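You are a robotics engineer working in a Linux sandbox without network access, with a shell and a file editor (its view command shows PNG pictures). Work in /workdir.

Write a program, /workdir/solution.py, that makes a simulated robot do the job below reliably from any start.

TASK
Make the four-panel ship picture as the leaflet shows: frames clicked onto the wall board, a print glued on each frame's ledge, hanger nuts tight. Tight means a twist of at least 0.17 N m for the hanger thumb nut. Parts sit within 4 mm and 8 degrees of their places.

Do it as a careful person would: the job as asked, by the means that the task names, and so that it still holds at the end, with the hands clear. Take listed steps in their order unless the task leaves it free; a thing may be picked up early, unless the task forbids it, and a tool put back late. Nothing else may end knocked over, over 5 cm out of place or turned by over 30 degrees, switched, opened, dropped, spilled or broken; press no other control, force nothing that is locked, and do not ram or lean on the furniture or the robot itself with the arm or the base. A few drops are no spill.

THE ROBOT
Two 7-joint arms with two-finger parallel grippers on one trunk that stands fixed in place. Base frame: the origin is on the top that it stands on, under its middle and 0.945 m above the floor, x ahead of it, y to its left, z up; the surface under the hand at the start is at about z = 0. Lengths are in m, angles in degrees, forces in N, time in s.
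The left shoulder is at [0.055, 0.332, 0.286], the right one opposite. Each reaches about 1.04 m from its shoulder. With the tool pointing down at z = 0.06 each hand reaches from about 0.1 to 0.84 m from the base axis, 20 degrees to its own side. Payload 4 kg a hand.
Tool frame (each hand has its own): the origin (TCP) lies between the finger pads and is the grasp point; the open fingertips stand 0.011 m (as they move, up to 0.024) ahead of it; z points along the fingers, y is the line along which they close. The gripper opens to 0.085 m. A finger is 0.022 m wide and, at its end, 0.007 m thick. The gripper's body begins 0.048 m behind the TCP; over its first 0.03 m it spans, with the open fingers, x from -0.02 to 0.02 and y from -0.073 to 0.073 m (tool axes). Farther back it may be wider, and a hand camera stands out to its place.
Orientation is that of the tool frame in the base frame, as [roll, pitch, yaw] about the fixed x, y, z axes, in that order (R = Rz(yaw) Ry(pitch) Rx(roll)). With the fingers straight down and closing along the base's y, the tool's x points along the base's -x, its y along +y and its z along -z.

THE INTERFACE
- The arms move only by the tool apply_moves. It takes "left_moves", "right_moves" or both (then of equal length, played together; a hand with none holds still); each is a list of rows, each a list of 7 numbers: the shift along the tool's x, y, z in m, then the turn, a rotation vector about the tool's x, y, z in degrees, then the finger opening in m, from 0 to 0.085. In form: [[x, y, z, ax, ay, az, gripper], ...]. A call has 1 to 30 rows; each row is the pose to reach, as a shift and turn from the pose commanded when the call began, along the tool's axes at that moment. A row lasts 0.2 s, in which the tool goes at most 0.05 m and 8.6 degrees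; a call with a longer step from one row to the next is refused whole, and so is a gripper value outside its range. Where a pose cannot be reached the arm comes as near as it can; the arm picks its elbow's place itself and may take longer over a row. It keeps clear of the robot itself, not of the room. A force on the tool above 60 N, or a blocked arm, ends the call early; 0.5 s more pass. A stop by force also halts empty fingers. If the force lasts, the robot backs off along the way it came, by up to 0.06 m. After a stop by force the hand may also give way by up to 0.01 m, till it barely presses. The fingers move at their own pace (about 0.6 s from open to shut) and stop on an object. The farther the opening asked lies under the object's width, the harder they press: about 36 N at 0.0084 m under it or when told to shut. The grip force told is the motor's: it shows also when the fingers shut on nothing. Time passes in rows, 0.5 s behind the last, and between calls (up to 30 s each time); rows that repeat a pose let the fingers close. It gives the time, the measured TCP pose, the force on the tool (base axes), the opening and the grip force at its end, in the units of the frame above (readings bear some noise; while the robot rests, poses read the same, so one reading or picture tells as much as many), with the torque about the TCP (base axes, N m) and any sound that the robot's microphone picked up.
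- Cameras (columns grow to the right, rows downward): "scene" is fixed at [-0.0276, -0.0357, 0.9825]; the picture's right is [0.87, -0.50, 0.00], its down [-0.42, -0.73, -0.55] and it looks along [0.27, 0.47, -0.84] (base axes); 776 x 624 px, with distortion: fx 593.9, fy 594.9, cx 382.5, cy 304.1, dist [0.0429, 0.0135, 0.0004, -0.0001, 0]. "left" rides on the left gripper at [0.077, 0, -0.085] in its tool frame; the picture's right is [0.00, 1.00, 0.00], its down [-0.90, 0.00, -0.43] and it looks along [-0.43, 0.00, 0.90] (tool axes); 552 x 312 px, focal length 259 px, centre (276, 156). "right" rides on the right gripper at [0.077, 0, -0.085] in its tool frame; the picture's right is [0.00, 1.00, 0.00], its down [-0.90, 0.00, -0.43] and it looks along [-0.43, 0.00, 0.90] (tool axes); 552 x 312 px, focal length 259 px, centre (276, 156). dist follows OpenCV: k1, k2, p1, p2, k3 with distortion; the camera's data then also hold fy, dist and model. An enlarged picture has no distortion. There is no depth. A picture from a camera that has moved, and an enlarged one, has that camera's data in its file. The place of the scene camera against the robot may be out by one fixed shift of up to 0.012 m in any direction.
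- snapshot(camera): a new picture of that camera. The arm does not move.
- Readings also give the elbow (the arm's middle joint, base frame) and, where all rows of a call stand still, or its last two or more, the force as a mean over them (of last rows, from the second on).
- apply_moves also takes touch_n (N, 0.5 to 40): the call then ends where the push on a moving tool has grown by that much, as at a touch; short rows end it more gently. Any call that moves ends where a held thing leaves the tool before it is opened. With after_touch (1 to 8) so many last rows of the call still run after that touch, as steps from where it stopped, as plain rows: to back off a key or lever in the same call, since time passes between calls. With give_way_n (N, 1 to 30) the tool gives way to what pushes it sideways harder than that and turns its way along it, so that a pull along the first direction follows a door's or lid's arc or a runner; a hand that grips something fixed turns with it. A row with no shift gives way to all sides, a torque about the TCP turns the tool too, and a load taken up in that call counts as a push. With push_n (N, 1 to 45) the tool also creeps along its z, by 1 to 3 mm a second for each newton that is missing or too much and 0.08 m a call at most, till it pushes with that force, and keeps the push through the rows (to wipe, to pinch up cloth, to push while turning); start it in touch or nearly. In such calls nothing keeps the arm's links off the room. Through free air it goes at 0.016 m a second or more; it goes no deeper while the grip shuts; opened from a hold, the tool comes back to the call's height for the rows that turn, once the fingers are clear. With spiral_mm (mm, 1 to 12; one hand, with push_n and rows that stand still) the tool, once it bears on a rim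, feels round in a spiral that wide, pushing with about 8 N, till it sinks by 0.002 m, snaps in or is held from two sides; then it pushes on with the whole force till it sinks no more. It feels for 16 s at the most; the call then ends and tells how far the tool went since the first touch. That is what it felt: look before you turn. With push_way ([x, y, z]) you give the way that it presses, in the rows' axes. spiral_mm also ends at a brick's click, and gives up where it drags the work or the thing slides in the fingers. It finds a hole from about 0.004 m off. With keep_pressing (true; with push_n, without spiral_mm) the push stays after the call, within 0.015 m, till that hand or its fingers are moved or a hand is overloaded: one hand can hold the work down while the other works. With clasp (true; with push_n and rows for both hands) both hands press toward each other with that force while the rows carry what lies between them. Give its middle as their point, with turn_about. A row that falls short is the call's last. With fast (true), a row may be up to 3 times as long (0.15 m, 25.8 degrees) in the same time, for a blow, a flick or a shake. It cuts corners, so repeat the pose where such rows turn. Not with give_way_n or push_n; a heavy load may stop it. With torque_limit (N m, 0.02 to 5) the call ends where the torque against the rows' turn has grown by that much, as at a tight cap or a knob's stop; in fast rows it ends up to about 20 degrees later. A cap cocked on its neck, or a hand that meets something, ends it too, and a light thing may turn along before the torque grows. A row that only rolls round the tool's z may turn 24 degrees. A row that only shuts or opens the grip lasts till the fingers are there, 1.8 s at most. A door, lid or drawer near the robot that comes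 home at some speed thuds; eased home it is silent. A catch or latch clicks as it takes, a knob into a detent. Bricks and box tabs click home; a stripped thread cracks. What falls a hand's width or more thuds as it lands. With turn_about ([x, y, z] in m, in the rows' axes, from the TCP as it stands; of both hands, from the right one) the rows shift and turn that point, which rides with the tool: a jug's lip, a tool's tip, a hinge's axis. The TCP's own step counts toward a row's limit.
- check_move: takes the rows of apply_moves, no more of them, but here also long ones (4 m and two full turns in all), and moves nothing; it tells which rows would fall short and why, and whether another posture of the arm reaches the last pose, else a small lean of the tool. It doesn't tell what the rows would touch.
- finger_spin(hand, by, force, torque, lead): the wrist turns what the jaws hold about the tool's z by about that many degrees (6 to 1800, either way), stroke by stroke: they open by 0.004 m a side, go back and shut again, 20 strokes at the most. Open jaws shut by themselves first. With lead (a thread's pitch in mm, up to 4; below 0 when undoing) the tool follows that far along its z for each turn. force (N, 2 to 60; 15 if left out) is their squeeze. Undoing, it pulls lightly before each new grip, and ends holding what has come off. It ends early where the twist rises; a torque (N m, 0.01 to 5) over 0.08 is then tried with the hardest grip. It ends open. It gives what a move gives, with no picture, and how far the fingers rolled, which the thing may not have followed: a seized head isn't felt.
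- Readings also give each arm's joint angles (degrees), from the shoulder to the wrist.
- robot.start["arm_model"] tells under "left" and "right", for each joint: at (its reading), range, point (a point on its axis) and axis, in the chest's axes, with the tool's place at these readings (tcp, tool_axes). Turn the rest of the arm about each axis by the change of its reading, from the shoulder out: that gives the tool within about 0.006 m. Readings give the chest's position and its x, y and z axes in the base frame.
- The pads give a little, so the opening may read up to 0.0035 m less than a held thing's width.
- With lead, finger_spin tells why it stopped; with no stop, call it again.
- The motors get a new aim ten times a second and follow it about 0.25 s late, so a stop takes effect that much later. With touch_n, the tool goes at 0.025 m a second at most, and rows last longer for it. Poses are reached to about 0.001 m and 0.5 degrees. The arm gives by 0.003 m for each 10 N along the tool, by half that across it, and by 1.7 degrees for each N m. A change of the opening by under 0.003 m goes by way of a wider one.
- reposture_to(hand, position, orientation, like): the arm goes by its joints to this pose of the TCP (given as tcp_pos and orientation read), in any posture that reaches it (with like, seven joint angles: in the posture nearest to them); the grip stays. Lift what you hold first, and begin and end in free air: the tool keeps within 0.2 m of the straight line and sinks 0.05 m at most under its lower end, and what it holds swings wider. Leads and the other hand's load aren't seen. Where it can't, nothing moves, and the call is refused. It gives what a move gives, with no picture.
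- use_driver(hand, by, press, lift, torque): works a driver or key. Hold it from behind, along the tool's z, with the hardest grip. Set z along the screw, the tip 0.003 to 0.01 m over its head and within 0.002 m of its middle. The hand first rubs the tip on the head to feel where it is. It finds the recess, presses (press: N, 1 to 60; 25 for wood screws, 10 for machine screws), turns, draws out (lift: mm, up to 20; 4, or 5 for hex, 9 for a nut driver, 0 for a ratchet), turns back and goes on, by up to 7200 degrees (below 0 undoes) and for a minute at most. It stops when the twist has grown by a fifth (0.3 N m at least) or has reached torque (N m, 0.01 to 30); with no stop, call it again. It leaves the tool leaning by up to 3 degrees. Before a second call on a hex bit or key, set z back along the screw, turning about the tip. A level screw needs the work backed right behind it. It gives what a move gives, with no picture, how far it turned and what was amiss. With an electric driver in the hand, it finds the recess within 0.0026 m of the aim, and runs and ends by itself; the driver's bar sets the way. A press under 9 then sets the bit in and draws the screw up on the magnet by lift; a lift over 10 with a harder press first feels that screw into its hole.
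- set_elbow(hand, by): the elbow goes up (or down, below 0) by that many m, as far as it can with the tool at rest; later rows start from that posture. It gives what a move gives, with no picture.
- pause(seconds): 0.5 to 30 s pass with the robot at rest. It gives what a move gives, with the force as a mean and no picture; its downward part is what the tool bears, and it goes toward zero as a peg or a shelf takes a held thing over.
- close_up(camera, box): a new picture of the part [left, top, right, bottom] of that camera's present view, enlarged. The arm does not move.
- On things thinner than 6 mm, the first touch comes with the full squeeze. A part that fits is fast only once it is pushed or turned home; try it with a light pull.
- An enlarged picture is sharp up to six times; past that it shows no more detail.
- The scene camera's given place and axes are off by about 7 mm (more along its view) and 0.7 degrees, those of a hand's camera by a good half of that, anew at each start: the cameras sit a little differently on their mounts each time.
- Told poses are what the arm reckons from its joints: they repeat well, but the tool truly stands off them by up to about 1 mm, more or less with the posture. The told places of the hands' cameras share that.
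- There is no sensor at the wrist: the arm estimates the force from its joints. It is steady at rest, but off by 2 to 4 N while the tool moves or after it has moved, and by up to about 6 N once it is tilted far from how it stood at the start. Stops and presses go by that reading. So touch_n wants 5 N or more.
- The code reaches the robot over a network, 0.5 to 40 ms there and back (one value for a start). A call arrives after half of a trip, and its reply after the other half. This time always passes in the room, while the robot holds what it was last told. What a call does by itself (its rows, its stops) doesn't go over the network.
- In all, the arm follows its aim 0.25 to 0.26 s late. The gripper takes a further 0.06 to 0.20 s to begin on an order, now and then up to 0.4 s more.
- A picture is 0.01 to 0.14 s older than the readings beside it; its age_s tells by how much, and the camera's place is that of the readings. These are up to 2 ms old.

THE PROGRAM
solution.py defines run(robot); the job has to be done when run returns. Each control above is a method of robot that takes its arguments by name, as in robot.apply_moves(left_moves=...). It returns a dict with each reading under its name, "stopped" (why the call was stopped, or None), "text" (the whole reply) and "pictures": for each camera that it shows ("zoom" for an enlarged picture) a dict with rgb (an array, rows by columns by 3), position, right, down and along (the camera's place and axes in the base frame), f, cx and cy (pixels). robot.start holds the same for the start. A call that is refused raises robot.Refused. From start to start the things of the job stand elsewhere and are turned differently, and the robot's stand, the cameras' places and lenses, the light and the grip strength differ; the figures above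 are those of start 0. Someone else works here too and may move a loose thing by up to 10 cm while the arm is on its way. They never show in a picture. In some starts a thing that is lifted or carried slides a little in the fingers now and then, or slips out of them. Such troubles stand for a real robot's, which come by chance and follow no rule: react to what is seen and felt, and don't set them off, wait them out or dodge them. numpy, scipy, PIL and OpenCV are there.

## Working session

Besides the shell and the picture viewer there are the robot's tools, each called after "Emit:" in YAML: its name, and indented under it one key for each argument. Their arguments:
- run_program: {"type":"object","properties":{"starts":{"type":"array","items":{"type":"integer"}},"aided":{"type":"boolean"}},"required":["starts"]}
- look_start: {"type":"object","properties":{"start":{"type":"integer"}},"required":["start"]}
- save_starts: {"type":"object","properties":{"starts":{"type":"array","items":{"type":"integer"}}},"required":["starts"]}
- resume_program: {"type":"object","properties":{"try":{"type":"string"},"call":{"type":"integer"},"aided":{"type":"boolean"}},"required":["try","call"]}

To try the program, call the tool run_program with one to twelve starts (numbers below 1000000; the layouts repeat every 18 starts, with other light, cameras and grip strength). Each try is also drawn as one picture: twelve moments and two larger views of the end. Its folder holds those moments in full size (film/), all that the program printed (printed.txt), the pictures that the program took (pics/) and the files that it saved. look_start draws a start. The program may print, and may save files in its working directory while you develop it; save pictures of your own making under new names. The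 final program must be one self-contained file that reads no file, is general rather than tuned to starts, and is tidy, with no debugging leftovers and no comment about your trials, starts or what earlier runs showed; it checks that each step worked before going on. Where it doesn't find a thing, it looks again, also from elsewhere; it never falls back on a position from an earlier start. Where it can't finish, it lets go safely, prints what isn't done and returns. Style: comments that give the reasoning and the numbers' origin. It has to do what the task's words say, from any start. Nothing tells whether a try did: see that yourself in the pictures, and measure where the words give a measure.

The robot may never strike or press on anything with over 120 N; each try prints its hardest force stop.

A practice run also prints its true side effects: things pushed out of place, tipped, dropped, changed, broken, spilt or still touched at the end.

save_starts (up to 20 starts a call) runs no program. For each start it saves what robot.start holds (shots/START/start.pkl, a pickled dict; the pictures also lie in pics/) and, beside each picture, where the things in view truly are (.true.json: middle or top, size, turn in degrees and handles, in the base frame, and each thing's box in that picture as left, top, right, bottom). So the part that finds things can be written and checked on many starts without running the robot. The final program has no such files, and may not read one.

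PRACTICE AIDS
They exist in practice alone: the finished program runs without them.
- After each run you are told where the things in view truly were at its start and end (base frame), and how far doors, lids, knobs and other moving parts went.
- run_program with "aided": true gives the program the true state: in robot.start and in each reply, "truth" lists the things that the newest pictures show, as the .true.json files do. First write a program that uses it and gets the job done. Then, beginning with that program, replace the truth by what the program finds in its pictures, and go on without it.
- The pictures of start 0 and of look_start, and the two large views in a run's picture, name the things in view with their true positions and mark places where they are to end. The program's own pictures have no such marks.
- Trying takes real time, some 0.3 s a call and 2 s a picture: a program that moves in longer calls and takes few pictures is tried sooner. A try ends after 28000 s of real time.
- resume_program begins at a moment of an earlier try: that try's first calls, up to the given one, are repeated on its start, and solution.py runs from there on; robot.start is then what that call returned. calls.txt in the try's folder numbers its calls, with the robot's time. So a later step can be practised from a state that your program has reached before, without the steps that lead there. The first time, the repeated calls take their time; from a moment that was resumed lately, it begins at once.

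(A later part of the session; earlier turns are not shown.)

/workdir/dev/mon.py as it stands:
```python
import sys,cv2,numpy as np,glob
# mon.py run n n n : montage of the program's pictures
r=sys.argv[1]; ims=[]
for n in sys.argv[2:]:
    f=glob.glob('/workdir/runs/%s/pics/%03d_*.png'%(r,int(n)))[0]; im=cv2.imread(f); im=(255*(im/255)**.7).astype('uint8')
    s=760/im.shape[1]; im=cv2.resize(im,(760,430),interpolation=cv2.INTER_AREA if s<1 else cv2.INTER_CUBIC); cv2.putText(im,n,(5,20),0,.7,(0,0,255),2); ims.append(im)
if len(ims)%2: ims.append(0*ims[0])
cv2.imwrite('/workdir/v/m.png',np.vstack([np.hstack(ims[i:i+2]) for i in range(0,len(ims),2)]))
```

View /workdir/runs/048_start228/film.png

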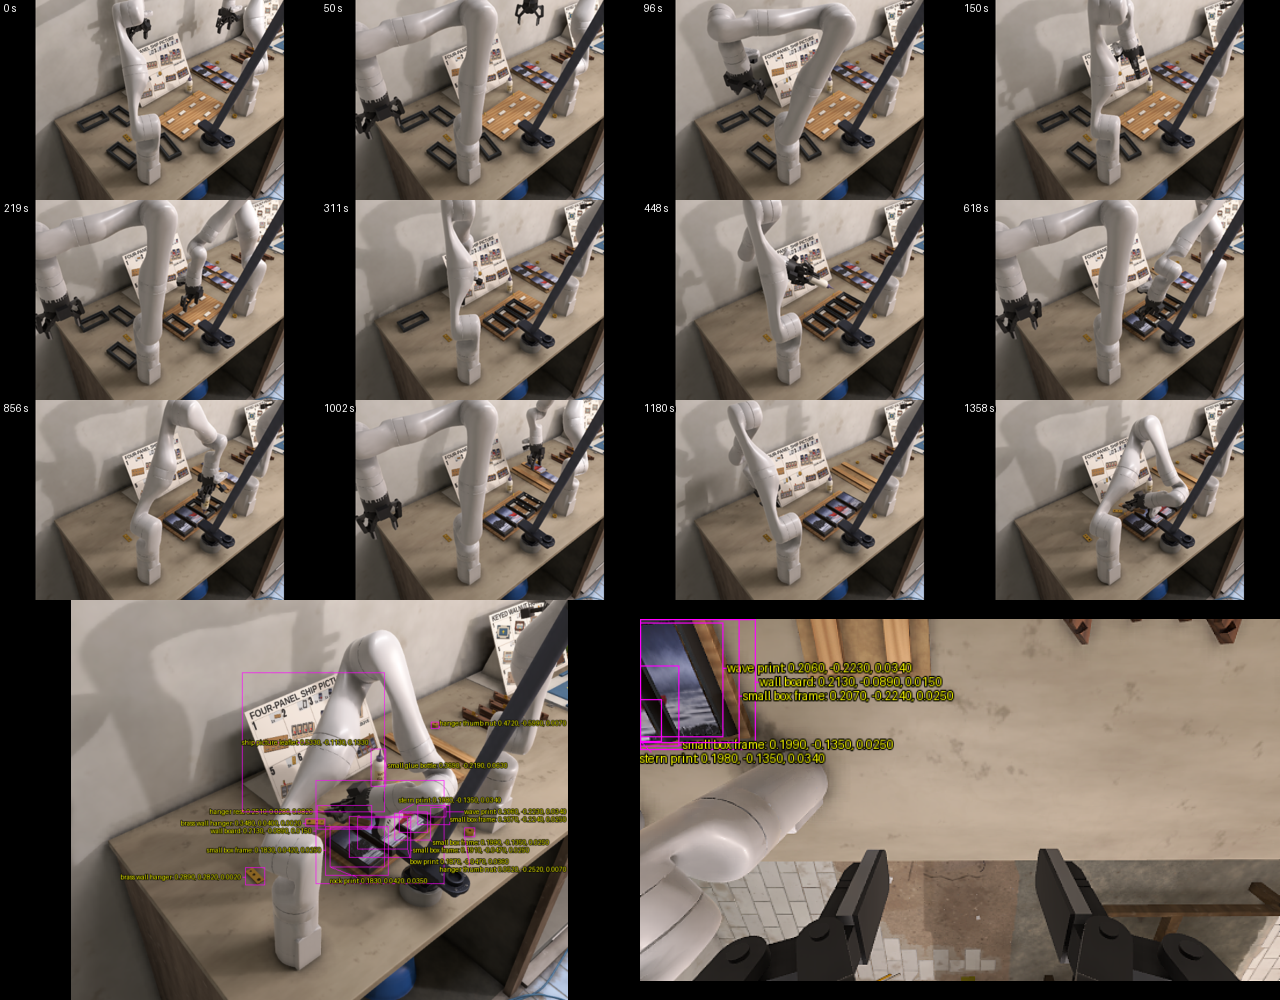

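```bash
cd /workdir; cat src/50_scout.py; sed -n 158,238p src/60_move.py
```

```text
# ---------------------------------------------------------------- finding things

SIGHT = shift(0.077, 0, -0.085) @ turn("y", -15.5)  # a line of sight that passes well over the fingertips
SUPPORTS = np.array([0, 0.01, 0.014, 0.018, 0.036])  # bench, hanger rest, board, print rest, frames on the board
SURE = 0.55  # share of its edges by which a thing counts as seen; wrong fits stay under a half
HINTED = 0.35  # the share that a level fit has of a thing that leans a little
CLEAR = 0.7  # the same for the board, whose long edges also fit when it is shifted
# A thing that has fallen may lean on another, and a nut may stand on edge. A fit makes up for 8 degrees or so.
TILTS = {FRAME: (10, 22), PRINT: (10, 22), HANGER: (18, 36), NUT: (20, 40, 65, 90),
         PRINT_BACK: (10, 22), BOTTLE: (15, 30)}
CAP = 0.031  # from the bottle's middle to that of its cap
PRINTS = ["rock print", "bow print", "stern print", "wave print"]  # the leaflet's row, studs on top


class Scout:
    """Keeps the room's picture of the bench true, by the hand cameras."""

    def __init__(self, room):
        self.room = room
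        self.middle = 0.0  # of the job, along the bench
        self.sheet = []  # the leaflet, once it is seen: it hides things and shows pictures of others
        self.extent = []  # where the job's things were first seen
        self.lost = []  # things that were looked for in vain
        self.misses = 0  # how often that was: the next search looks from other places
        self.tints = {arm: [] for arm in room.arms}

    def look(self, point, distance, arms=None, bearings=None, lean=0, shun=()):
        """Takes a camera to see the point from about that far, but not from the places to shun.

        Gives its arm and bearing.
        """
        bearings = range(0, 360, 30) if bearings is None else bearings
        choices = list(itertools.product((distance, 0.7 * distance + 0.11), bearings, range(-30, 31, 15)))
        sights = np.array([shift(*point) @ turn("z", b) @ turn("y", t) @ shift(z=d) for d, b, t in choices])
        line = point + np.linspace(0.3, 1, 8)[:, None, None] * (sights[:, :3, 3] - point)
        tall = [t for t in self.room.things if gap(t.pose, shift(*point)) < 0.02]
        hidden = (self.room.distance(line, tall) < 0.005).any(0) & (self.room.leaflet is not None)
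        extra = [5 * (d != distance) + 0.4 * abs(t - lean) for d, _, t in choices] + 30 * hidden
        for place in shun:
            extra += 25 * (np.cos(np.radians(22)) * norm(sights[:, :3, 3] - point) * norm(place - point)
                           < (sights[:, :3, 3] - point) @ (place - point)) * (norm(place - point) < 1.5 * distance)
        options = []
        for arm in arms or [arm for arm in self.room.arms if arm.held is None]:
            cost, joints = arm.postures((sights @ DOWN @ inverse(SIGHT))[:, None], arm.opening, skip=[arm.other])
            cost += extra + arm.other.cost_of_parking
            options.append((cost.min(), arm, joints[cost.argmin()], choices[cost.argmin()][1]))
        cost, arm, joints, bearing = min(options, key=lambda option: option[0])
        if not np.isfinite(cost):
            raise Trouble("no camera gets a view of (%.2f, %.2f)" % (point[0], point[1]))
        arm.other.park()
        arm.travel(joints)
        return arm, bearing

    def overview(self, x, y, arms=None, bearings=(90, 270)):
        """A wide view in a list, or none if the place is out of reach. Its long side runs across the bench."""
        try:
            arm, _ = self.look(np.array([x, y, 0]), 0.5, arms, bearings)
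        except Trouble:
            return []
        view = arm.picture()
        self.tints[arm].append(view.bench_colour())
        arm.tint = np.median(self.tints[arm], 0)
        return [view]

    def sweep(self, x, offsets):
        return [view for offset in offsets for view in self.overview(x, self.middle + offset)]

    def find(self, kind, views, masks, count):
        """The things of a kind that the views show most clearly, none of them in or behind the masks."""
        seen, found = [], []
        for view in views:
            for contrast, pose in view.candidates(kind, masks + self.sheet)[:count + 2]:
                _, pose, share, _ = view.locate(Thing(kind, pose), pose, 0.004, SLIDING)
                if contrast * share > 0.3:
                    seen.append((contrast * share, view, pose))
        for _, view, pose in sorted(seen, key=lambda s: -s[0]):
            same = [t for t in found if to_box(pose[:3, 3], t.pose, 1.6 * t.size) <= 0]
            if not same:
                found.append(Thing(kind, pose))
                found[-1].identify(view)
            elif gap(same[0].pose, pose) < 0.01:
                same[0].identify(view)
        return found[:count]

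    def find_leaflet(self, views, board):
        """The leaflet stands behind the board. Its foot gives the distance, its sides the rest."""
        strips = [(contrast, pose) for view in views for contrast, pose in view.candidates(LEAFLET_FOOT, [board])
                  if 0.05 < pose[0, 3] - board.pose[0, 3] < 0.3 and abs(pose[1, 3] - board.pose[1, 3]) < 0.15
                  and abs(wrap(yaw_of(pose), 180)) < 15]
        if not strips:
            return
        pose = max(strips, key=lambda strip: strip[0])[1]
        foot = flat(*pose[:3, 3] * [1, 1, 0], wrap(yaw_of(pose), 180))
        foot = foot @ shift(-0.015, carry(inverse(foot), board.pose[:3, 3])[1])
        # Few views show both sides, so all are added up: in 3 mm steps along the sheet, how much of an edge runs up it.
        along, up = np.meshgrid(np.arange(-110, 111) * 0.003, np.linspace(-0.14, 0.14, 29))
        points = carry(foot @ LEAN, np.dstack([up, along, 0 * up]))
        shown = np.array([view.shows(points) for view in views])
        bright = np.log([view.colours(points)[2] for view in views])
        # The sheet is whiter than what shows beside it.
        rise = (np.tanh(np.gradient(bright, axis=2) / 0.05) * shown).sum((0, 1)) / (shown.sum((0, 1)) + 10)
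        rise = ndimage.gaussian_filter1d(rise, 1)
        foot = foot @ shift(0, along[0, 70 + (rise[:-140] - rise[140:]).argmax()])
        self.room.leaflet, self.sheet = foot, [Thing(LEAFLET, foot @ LEAN)]

    def take_stock(self, views):
        """Lists all things anew, the large ones first: the smaller are not looked for in these."""
        things = self.find(BOARD, views, [], 1)
        if not things:
            raise Trouble("the wall board is not to be seen")
        self.find_leaflet(views, things[0])
        for kind, count in ((PRINT, 4), (FRAME, 4), (BOTTLE, 1), (HANGER, 2), (NUT, 2)):
            things += self.find(kind, views, things, count)
        things += [Thing(PRINT_REST, t.pose @ shift(z=-0.0165)) for t in things if t.kind is PRINT]
        things += self.find(HANGER_REST, views, [t for t in things if t.kind is not HANGER], 1)
        self.room.things = things

    def calibrate(self, arm):
        """Finds how the camera truly sits, from views of the large things from near and far, all round."""
        large = [t for t in self.room.things if t.kind in (BOARD, PRINT, FRAME)]
        target = min(large, key=lambda t: norm(t.pose[:3, 3] - arm.chain.foot) - 0.25 * (t.kind is BOARD))
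        views, used = self.overview(*target.pose[:2, 3], [arm], None), []
        for distance, lean in ((0.3, -15), (0.2, 0), (0.26, 15), (0.2, -15)):
            fresh = [b for b in range(0, 360, 30) if all(abs(wrap(b - u)) > 50 for u in used)]
            try:
                used.append(self.look(target.pose[:3, 3], distance, [arm], fresh, lean)[1])
                views.append(arm.picture())
            except Trouble:
                continue
        self.fit_mount(arm, views, large)
        return views[:1]

    @staticmethod
    def fit_mount(arm, views, large):
        """Unknown are the mount, off by some 5 mm and half a degree, and the things, which lie level."""
        for reach in (0.016, 0.006, 0.003):
            groups = []
            for thing in large:
                enough = 150 if thing.kind is not PRINT else 70  # points: half of its edges
                shown = [v for v in views if len(v.edges(thing.kind, thing.pose, ())[0]) > enough]
                fits = [v.match(thing.kind, thing.pose, reach) for v in shown]
                matches = [fit.matches[0] for fit in fits
                           if fit.share > 0.65 and gap(fit.pose, thing.pose) < 1.5 * reach]
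                if len(matches) > 2:
                    groups.append((thing, matches))
            if not groups:
                raise Trouble("the %s camera could not be calibrated" % arm.side)
            spread = np.array([[0.005] * 3 + [0.28] * 3] + [[0.01, 0.01, 0.0007, 0.1, 0.1, 5]] * len(groups))

            def errors(steps):
                mount, *moves = (nudge(step) for step in steps.reshape(-1, 6) * spread)
                return np.concatenate([steps] + [match.errors(thing.pose @ move, mount)
                                                 for (thing, matches), move in zip(groups, moves) for match in matches])

            steps = least_squares(errors, np.zeros(spread.size), loss="soft_l1", ftol=1e-4).x.reshape(-1, 6) * spread
            arm.mount = nudge(steps[0])
            for (thing, _), step in zip(groups, steps[1:]):
                thing.pose = thing.pose @ nudge(step * (SLIDING > 0))

    def survey(self, scene):
        """Looks the bench over. The scene camera is aimed at the job, which tells where to begin."""
        self.middle = (scene["position"] - scene["along"] * scene["position"][2] / scene["along"][2])[1]
        views = []
        for offset in (0, -0.3, 0.3):
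            views += self.overview(0.27, self.middle + offset)
            boards = self.find(BOARD, views, [], 1)
            if boards:
                self.middle = boards[0].pose[1, 3]
                break
        # The arms go no lower till the bottle is known: it alone stands high enough to be knocked.
        for x, offsets in ((0.27, (0.22, 0.44, -0.22, -0.44)), (0.38, (-0.33, 0, 0.33)), (0.16, (0.33, 0, -0.33))):
            views += self.sweep(x, offsets)
            self.take_stock(views)
            if any(thing.kind is BOTTLE for thing in self.room.things):
                break
        for arm in sorted(self.room.arms, key=lambda arm: -np.abs(arm.joints - arm.home).max()):
            views += self.calibrate(arm)
        self.take_stock(views)
        self.extent = [thing.pose for thing in self.room.things]

    @staticmethod
    def settle(thing, matches, pose):
        """A thing that seems nearly level and at the height of a support lies on it; sight is less exact.

        It is good to 3 mm in height, but glare can double that: the support that the thing had is preferred.
        """
        off = np.abs(SUPPORTS - max(pose[2, 3] - thing.size[2] / 2, 0))
        off -= 0.003 * (np.abs(SUPPORTS - thing.foot) < 0.001)
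        if off.min() < 0.003 and tilt_of(pose) < (3.5 if thing.kind.radius > 0.05 else 6 if len(matches) > 1 else 9):
            height = SUPPORTS[off.argmin()] + thing.size[2] / 2
            return adjust(matches, flat(*pose[:2, 3], height, yaw_of(pose)), SLIDING)
        return pose

    def close_view(self, thing, shun):
        arm, _ = self.look(thing.pose[:3, 3], max(0.2, 1.9 * thing.kind.radius), shun=shun)
        return arm.picture(thing.kind, thing.pose)

    def fit(self, thing, view, pose, reach, freedom):
        """A Fit in one view; it is worth the less if other things hide more than half of the edges there."""
        fit = view.locate(thing, pose, reach, freedom, self.room.over(thing, pose))
        shown = sum(len(match.points) for match in fit.matches)
        part = min(2 * shown / max(len(view.edges(thing.kind, fit.pose, ())[0]), 1), 1)
        return fit._replace(share=fit.share * part, merit=fit.merit * part)

    @staticmethod
    def stances(thing, view, tilts, supports):
        """Poses that the thing may have where the view shows it, tilted any way, its lowest corner on a support."""
        middle, kind = thing.pose[:3, 3], thing.kind
        lies = shift(*-middle) @ (thing.pose if kind is BOTTLE else level(thing.pose))
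        for tilt, support, half_turn in itertools.product(tilts, supports, (0, 180) if kind is HANGER else (0,)):
            for bearing in range(0, 360, 45) if tilt else (0,):
                pose = turn("z", bearing) @ turn("x", tilt) @ turn("z", half_turn - bearing) @ lies
                rise = support - carry(pose, kind.points)[:, 2].min() - middle[2]
                yield shift(*middle + (view.eye - middle) * rise / (view.eye - middle)[2]) @ pose

    def cross_check(self, thing, views, pose):
        """The Fit in two views at once, where a wrong height or tilt cannot hold."""
        for reach, freedom in ((0.008, LOOSE), (0.002, LOOSE), (0.001, RESTING / 5)):
            fits = [self.fit(thing, view, pose, reach, freedom) for view in views]
            matches = [match for fit in fits for match in fit.matches]
            pose = adjust(matches, pose, LOOSE)
        return Fit(matches, pose, min(fit.share for fit in fits), sum(fit.merit for fit in fits))

    def inspect(self, thing):
        """Whether a close look finds the thing near its last place, however it lies; takes its pose if so.

        Unless it clearly lies level at the height that it had, it takes a second look from aside.
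        """
        try:
            view = self.close_view(thing, thing.eyes[-2:] if thing.doubtful else ())
            thing.eyes.append(view.eye)
            others = [] if thing.traceable else SUPPORTS[np.abs(SUPPORTS - thing.foot) > 0.003]
            level_on = [thing.foot, *others]
            fits = [self.fit(thing, view, pose, 0.01, RESTING) for pose in self.stances(thing, view, [0], level_on)]
            fit = best_of(fits)
            if not thing.traceable and (fit.share < CLEAR or abs(fit.pose - thing.pose)[2, 3] > 0.002):
                if fit.share < 0.85 and thing.kind in TILTS:
                    rough = Thing(thing.kind, fit.pose if fit.share > HINTED else thing.pose)
                    fits += [self.fit(thing, view, pose, 0.008, LOOSE)
                             for pose in self.stances(rough, view, TILTS[thing.kind], (0.004, 0.022))]
                fits.sort(key=lambda fit: -fit.merit)
                if fit.share < HINTED and fits[0].share < SURE:
                    return False
                views = [view, self.close_view(Thing(thing.kind, fits[0].pose), [view.eye])]
                fit = best_of(self.cross_check(thing, views, fit.pose) for fit in fits[:5] if fit.matches)
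        except Trouble:
            return False
        if fit.share < SURE or not -0.005 < fit.pose[2, 3] - thing.kind.rise(fit.pose) < 0.06:
            return False
        thing.pose, thing.doubtful = self.settle(thing, fit.matches, fit.pose), False
        thing.identify(view, 3)
        thing.learn(view)
        return True

    @staticmethod
    def bottle_at(view, pose):
        """Fit of the bottle whose cap shows where it would at that pose: it may stand, or lie any way round."""
        sight = carry(pose, [0, 0, CAP]) - view.eye
        cap = view.eye + sight * (0.035 - view.eye[2]) / sight[2]  # between lying on the bench and on the frames
        lying = shift(*cap) @ turn("z", range(0, 360, 10)) @ turn("y", 90) @ shift(z=-CAP)
        return best_of(view.locate(Thing(BOTTLE, each), each, 0.01) for each in [pose, *lying])

    def hints(self, view, thing, others):
        """(kind, pose) wherever the view may show the thing.

        It may have come to lie on other things, so only those that look like it are left out.
        """
        kind = PRINT if thing.kind is PRINT_BACK else thing.kind
        colour = printed if kind is BOTTLE else kind.colour
        poses = [pose for _, pose in view.candidates(kind, [t for t in others if t.kind.colour is colour] + self.sheet)]
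        if kind is BOTTLE:
            poses = [fit.pose for fit in (self.bottle_at(view, pose) for pose in poses[:3]) if fit.share > 0.4]
        hints = [(kind, pose) for pose in poses[:3]]
        # A print's back is as brown as the board and the rests; it is told where a good part of it juts out.
        for _, pose in view.candidates(PRINT_BACK, self.sheet) if kind is PRINT else ():
            outline = carry(pose, PRINT.points)
            out = np.min([to_box(outline, t.pose, t.size * [1, 1, 10]) for t in others if t.kind.colour is wooden], 0)
            if gap(pose, thing.pose) < 0.25 and (out > 0.015).mean() > 0.25:
                hints.append((PRINT_BACK, pose))
        return hints

    def seek(self, thing):
        """Makes sure of a thing's place; one that is not there is looked for nearby, then all over.

        Tells whether it was found. If not, it keeps its last pose and counts as lost.
        """
        self.lost = [t for t in self.lost if t is not thing]
        others = [t for t in self.room.things if t is not thing]
        self.room.things, last, tried = others + [thing], (thing.kind, thing.pose), []
        if self.inspect(thing):
            return True
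        places = [(*thing.pose[:2, 3], bearings) for bearings in (None, (0, 180))]
        along = self.middle + np.linspace(-0.55, 0.55, 6) + (0, 0.07, -0.07)[self.misses % 3]
        places += sorted(((x, y, (90, 270)) for x in (0.36, 0.17) for y in along),
                         key=lambda place: gap(shift(*place[:2]), thing.pose))
        for x, y, bearings in places:
            for view in self.overview(x, y, None, bearings):
                for kind, pose in self.hints(view, thing, others):
                    if sum(gap(pose, each) < 0.015 for each in tried) < 2:
                        tried.append(pose)
                        thing.kind, thing.pose = kind, pose
                        if self.inspect(thing):
                            return True
                        thing.kind, thing.pose = last
        self.room.things = others
        self.lost.append(thing)
        self.misses += 1
        return False

    def reach_for(self, thing, plan):
        """Brings the open fingers round the thing as planned, after two looks on the way down."""
        arm, matches = plan.arm, []
        if not np.isfinite(plan.cost):
            raise OutOfReach(thing)
        thing.doubtful = True
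        arm.other.park()
        arm.grip(plan.grip.wide)
        arm.travel(plan.joints)
        for back, reach in ((BACK, 0.01), (shift(z=-0.03), 0.002))[:1 if thing.kind is BOTTLE else 2]:
            arm.line(thing.pose @ plan.pose @ back)
            view = arm.picture(thing.kind, thing.pose)
            found, pose, share, _ = view.locate(thing, thing.pose, reach, RESTING, self.room.over(thing, thing.pose))
            if share < SURE or gap(pose, thing.pose) > 0.015:
                raise Trouble("the %s is not where it was" % thing.name)
            matches += found
            thing.pose = Scout.settle(thing, matches, adjust(matches, pose, LOOSE))
            thing.learn(view)
        if arm.creep(thing.pose @ plan.pose) > 0.002:
            thing.snags.append(fingertips(thing.pose @ plan.pose, plan.grip.wide, plan.grip.width))
            raise Trouble("the fingers met something by the %s" % thing.name)

    def pick(self, thing, plan):
        arm, grip = plan.arm, plan.grip
        self.reach_for(thing, plan)
        arm.grip(grip.shut)
        if not arm.holds(grip):
            raise Trouble("the %s is not between the fingers" % thing.name)
        self.room.things.remove(thing)
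        self.origins.setdefault(thing.kind, thing.pose)
        arm.held, arm.hold, thing.pose, thing.snags = thing, grip, inverse(arm.pose) @ thing.pose, []
        thing.pose[1, 3] = inverse(plan.pose)[1, 3]  # the fingers centre it
        arm.lift()
        return arm

    def carry_to(self, arm, targets):
        """Takes the held thing over the handiest of the targets; gives the number of that one."""
        costs, joints = self.landings(arm, arm.held, arm.hold, inverse(arm.held.pose), targets)
        if not np.isfinite(costs.min()):
            raise Trouble("the %s cannot be brought to its place in this grip" % arm.held.name)
        arm.travel(joints[costs.argmin()])
        return costs.argmin()

    def release(self, arm, opening):
        thing, arm.held = arm.held, None
        thing.pose = arm.pose @ thing.pose
        self.room.things.append(thing)
        arm.grip(opening)

    def set_down(self, arm, targets):
        """Puts the held thing down at the handiest of the targets; gives the number of that one."""
        thing, chosen = arm.held, self.carry_to(arm, targets)
        arm.creep(shift(z=-0.02) @ targets[chosen] @ inverse(thing.pose))
        self.release(arm, arm.hold.wide)
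        thing.pose, thing.doubtful = targets[chosen], False
        arm.back_off()
        return chosen

    def put_aside(self, arm):
        spots = self.spots(arm.held, arm.pose, shift(*arm.chain.foot))
        if not spots:
            raise Trouble("there is no room for the %s" % arm.held.name)
        thing = arm.held
        self.set_down(arm, np.concatenate(spots))
        thing.doubtful = True  # it may have turned in the fingers

    def make_ready(self, thing, targets):
        """The plan that brings the thing to a target. It is first moved to a free spot, if that is handier."""
        plan = self.plan(thing, thing.pose, targets)
        for spot in self.spots(thing, thing.pose, targets[0]) if plan.cost > 2 * REGRIP_COST else ():
            onward = np.array([self.plan(thing, pose, targets).cost for pose in spot])
            spot = spot[onward < min(onward.min() + 10, REGRIP_COST * 2)]
            first = self.plan(thing, thing.pose, spot, False) if len(spot) else Plan()
            if first.cost + onward.min() < plan.cost:
                self.set_down(self.pick(thing, first), spot)
                plan = self.plan(thing, thing.pose, targets)
                break
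        if not np.isfinite(plan.cost):
            raise OutOfReach(thing)
        return plan
```

```bash
cd /workdir; python3 dev/mon.py 048_start228 630 634 636 639 643 645 650 655; cp v/m.png v/m1.png; sed -n '626,660p' runs/048_start228/calls.txt | tr '\n' ';'; python3 dev/mon.py 048_start229 630 632 635 639 641 649 652 657; sed -n '628,700p' runs/048_start229/calls.txt | tr '\n' ';'
```

```text
626 1240.5 s apply_moves;627 1241.2 s apply_moves;628 1242.5 s apply_moves;629 1244.2 s apply_moves;630 1245.2 s apply_moves;631 1245.2 s close_up;632 1249.0 s apply_moves;633 1249.8 s apply_moves;634 1250.5 s apply_moves;635 1253.0 s apply_moves;636 1254.7 s apply_moves;637 1272.2 s apply_moves;638 1273.1 s apply_moves;639 1274.4 s apply_moves;640 1275.8 s apply_moves;641 1277.4 s apply_moves;642 1278.7 s apply_moves;643 1280.3 s apply_moves;644 1281.7 s apply_moves;645 1283.3 s apply_moves;646 1284.6 s apply_moves;647 1286.2 s apply_moves;648 1287.5 s apply_moves;649 1289.2 s apply_moves;650 1290.5 s apply_moves;651 1292.1 s apply_moves;652 1293.4 s apply_moves;653 1295.0 s apply_moves;654 1296.3 s apply_moves;655 1297.9 s apply_moves;656 1299.3 s apply_moves;657 1300.9 s apply_moves;658 1302.2 s apply_moves;659 1303.8 s apply_moves;660 1305.1 s apply_moves;628 1244.2 s close_up;629 1245.0 s apply_moves;630 1248.4 s reposture_to;631 1249.1 s apply_moves;632 1249.1 s close_up;633 1250.1 s apply_moves;634 1250.1 s close_up;635 1252.2 s apply_moves;636 1253.5 s apply_moves;637 1254.8 s apply_moves;638 1256.0 s apply_moves;639 1257.1 s apply_moves;640 1258.4 s apply_moves;641 1261.7 s reposture_to;642 1261.7 s close_up;643 1268.6 s reposture_to;644 1268.6 s close_up;645 1271.0 s apply_moves;646 1275.9 s reposture_to;647 1275.9 s close_up;648 1276.7 s apply_moves;649 1280.5 s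 reposture_to;650 1281.2 s apply_moves;651 1281.2 s close_up;652 1282.3 s apply_moves;653 1282.3 s close_up;654 1284.5 s apply_moves;655 1285.6 s apply_moves;656 1286.9 s apply_moves;657 1288.0 s apply_moves;658 1289.2 s apply_moves;659 1290.5 s apply_moves;660 1295.2 s reposture_to;661 1295.2 s close_up;662 1298.6 s reposture_to;663 1301.6 s reposture_to;664 1301.6 s close_up;665 1303.3 s apply_moves;666 1304.0 s apply_moves;667 1306.8 s reposture_to;668 1309.5 s reposture_to;669 1309.6 s close_up;670 1310.3 s apply_moves;671 1313.8 s reposture_to;672 1314.5 s apply_moves;673 1314.5 s close_up;674 1315.5 s apply_moves;675 1315.5 s close_up;676 1317.7 s apply_moves;677 1318.8 s apply_moves;678 1320.2 s apply_moves;679 1321.1 s apply_moves;680 1322.2 s apply_moves;681 1323.5 s apply_moves;682 1327.0 s reposture_to;683 1327.0 s close_up;684 1329.8 s reposture_to;685 1329.8 s close_up;686 1349.4 s reposture_to;687 1349.4 s snapshot;688 1353.3 s reposture_to;689 1353.4 s close_up;690 1365.9 s apply_moves;691 1366.6 s apply_moves;692 1372.0 s reposture_to;693 1372.0 s close_up;694 1372.8 s apply_moves;695 1376.3 s reposture_to;696 1380.5 s reposture_to;697 1381.2 s apply_moves;698 1381.2 s close_up;699 1382.2 s apply_moves;700 1382.2 s close_up;
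```

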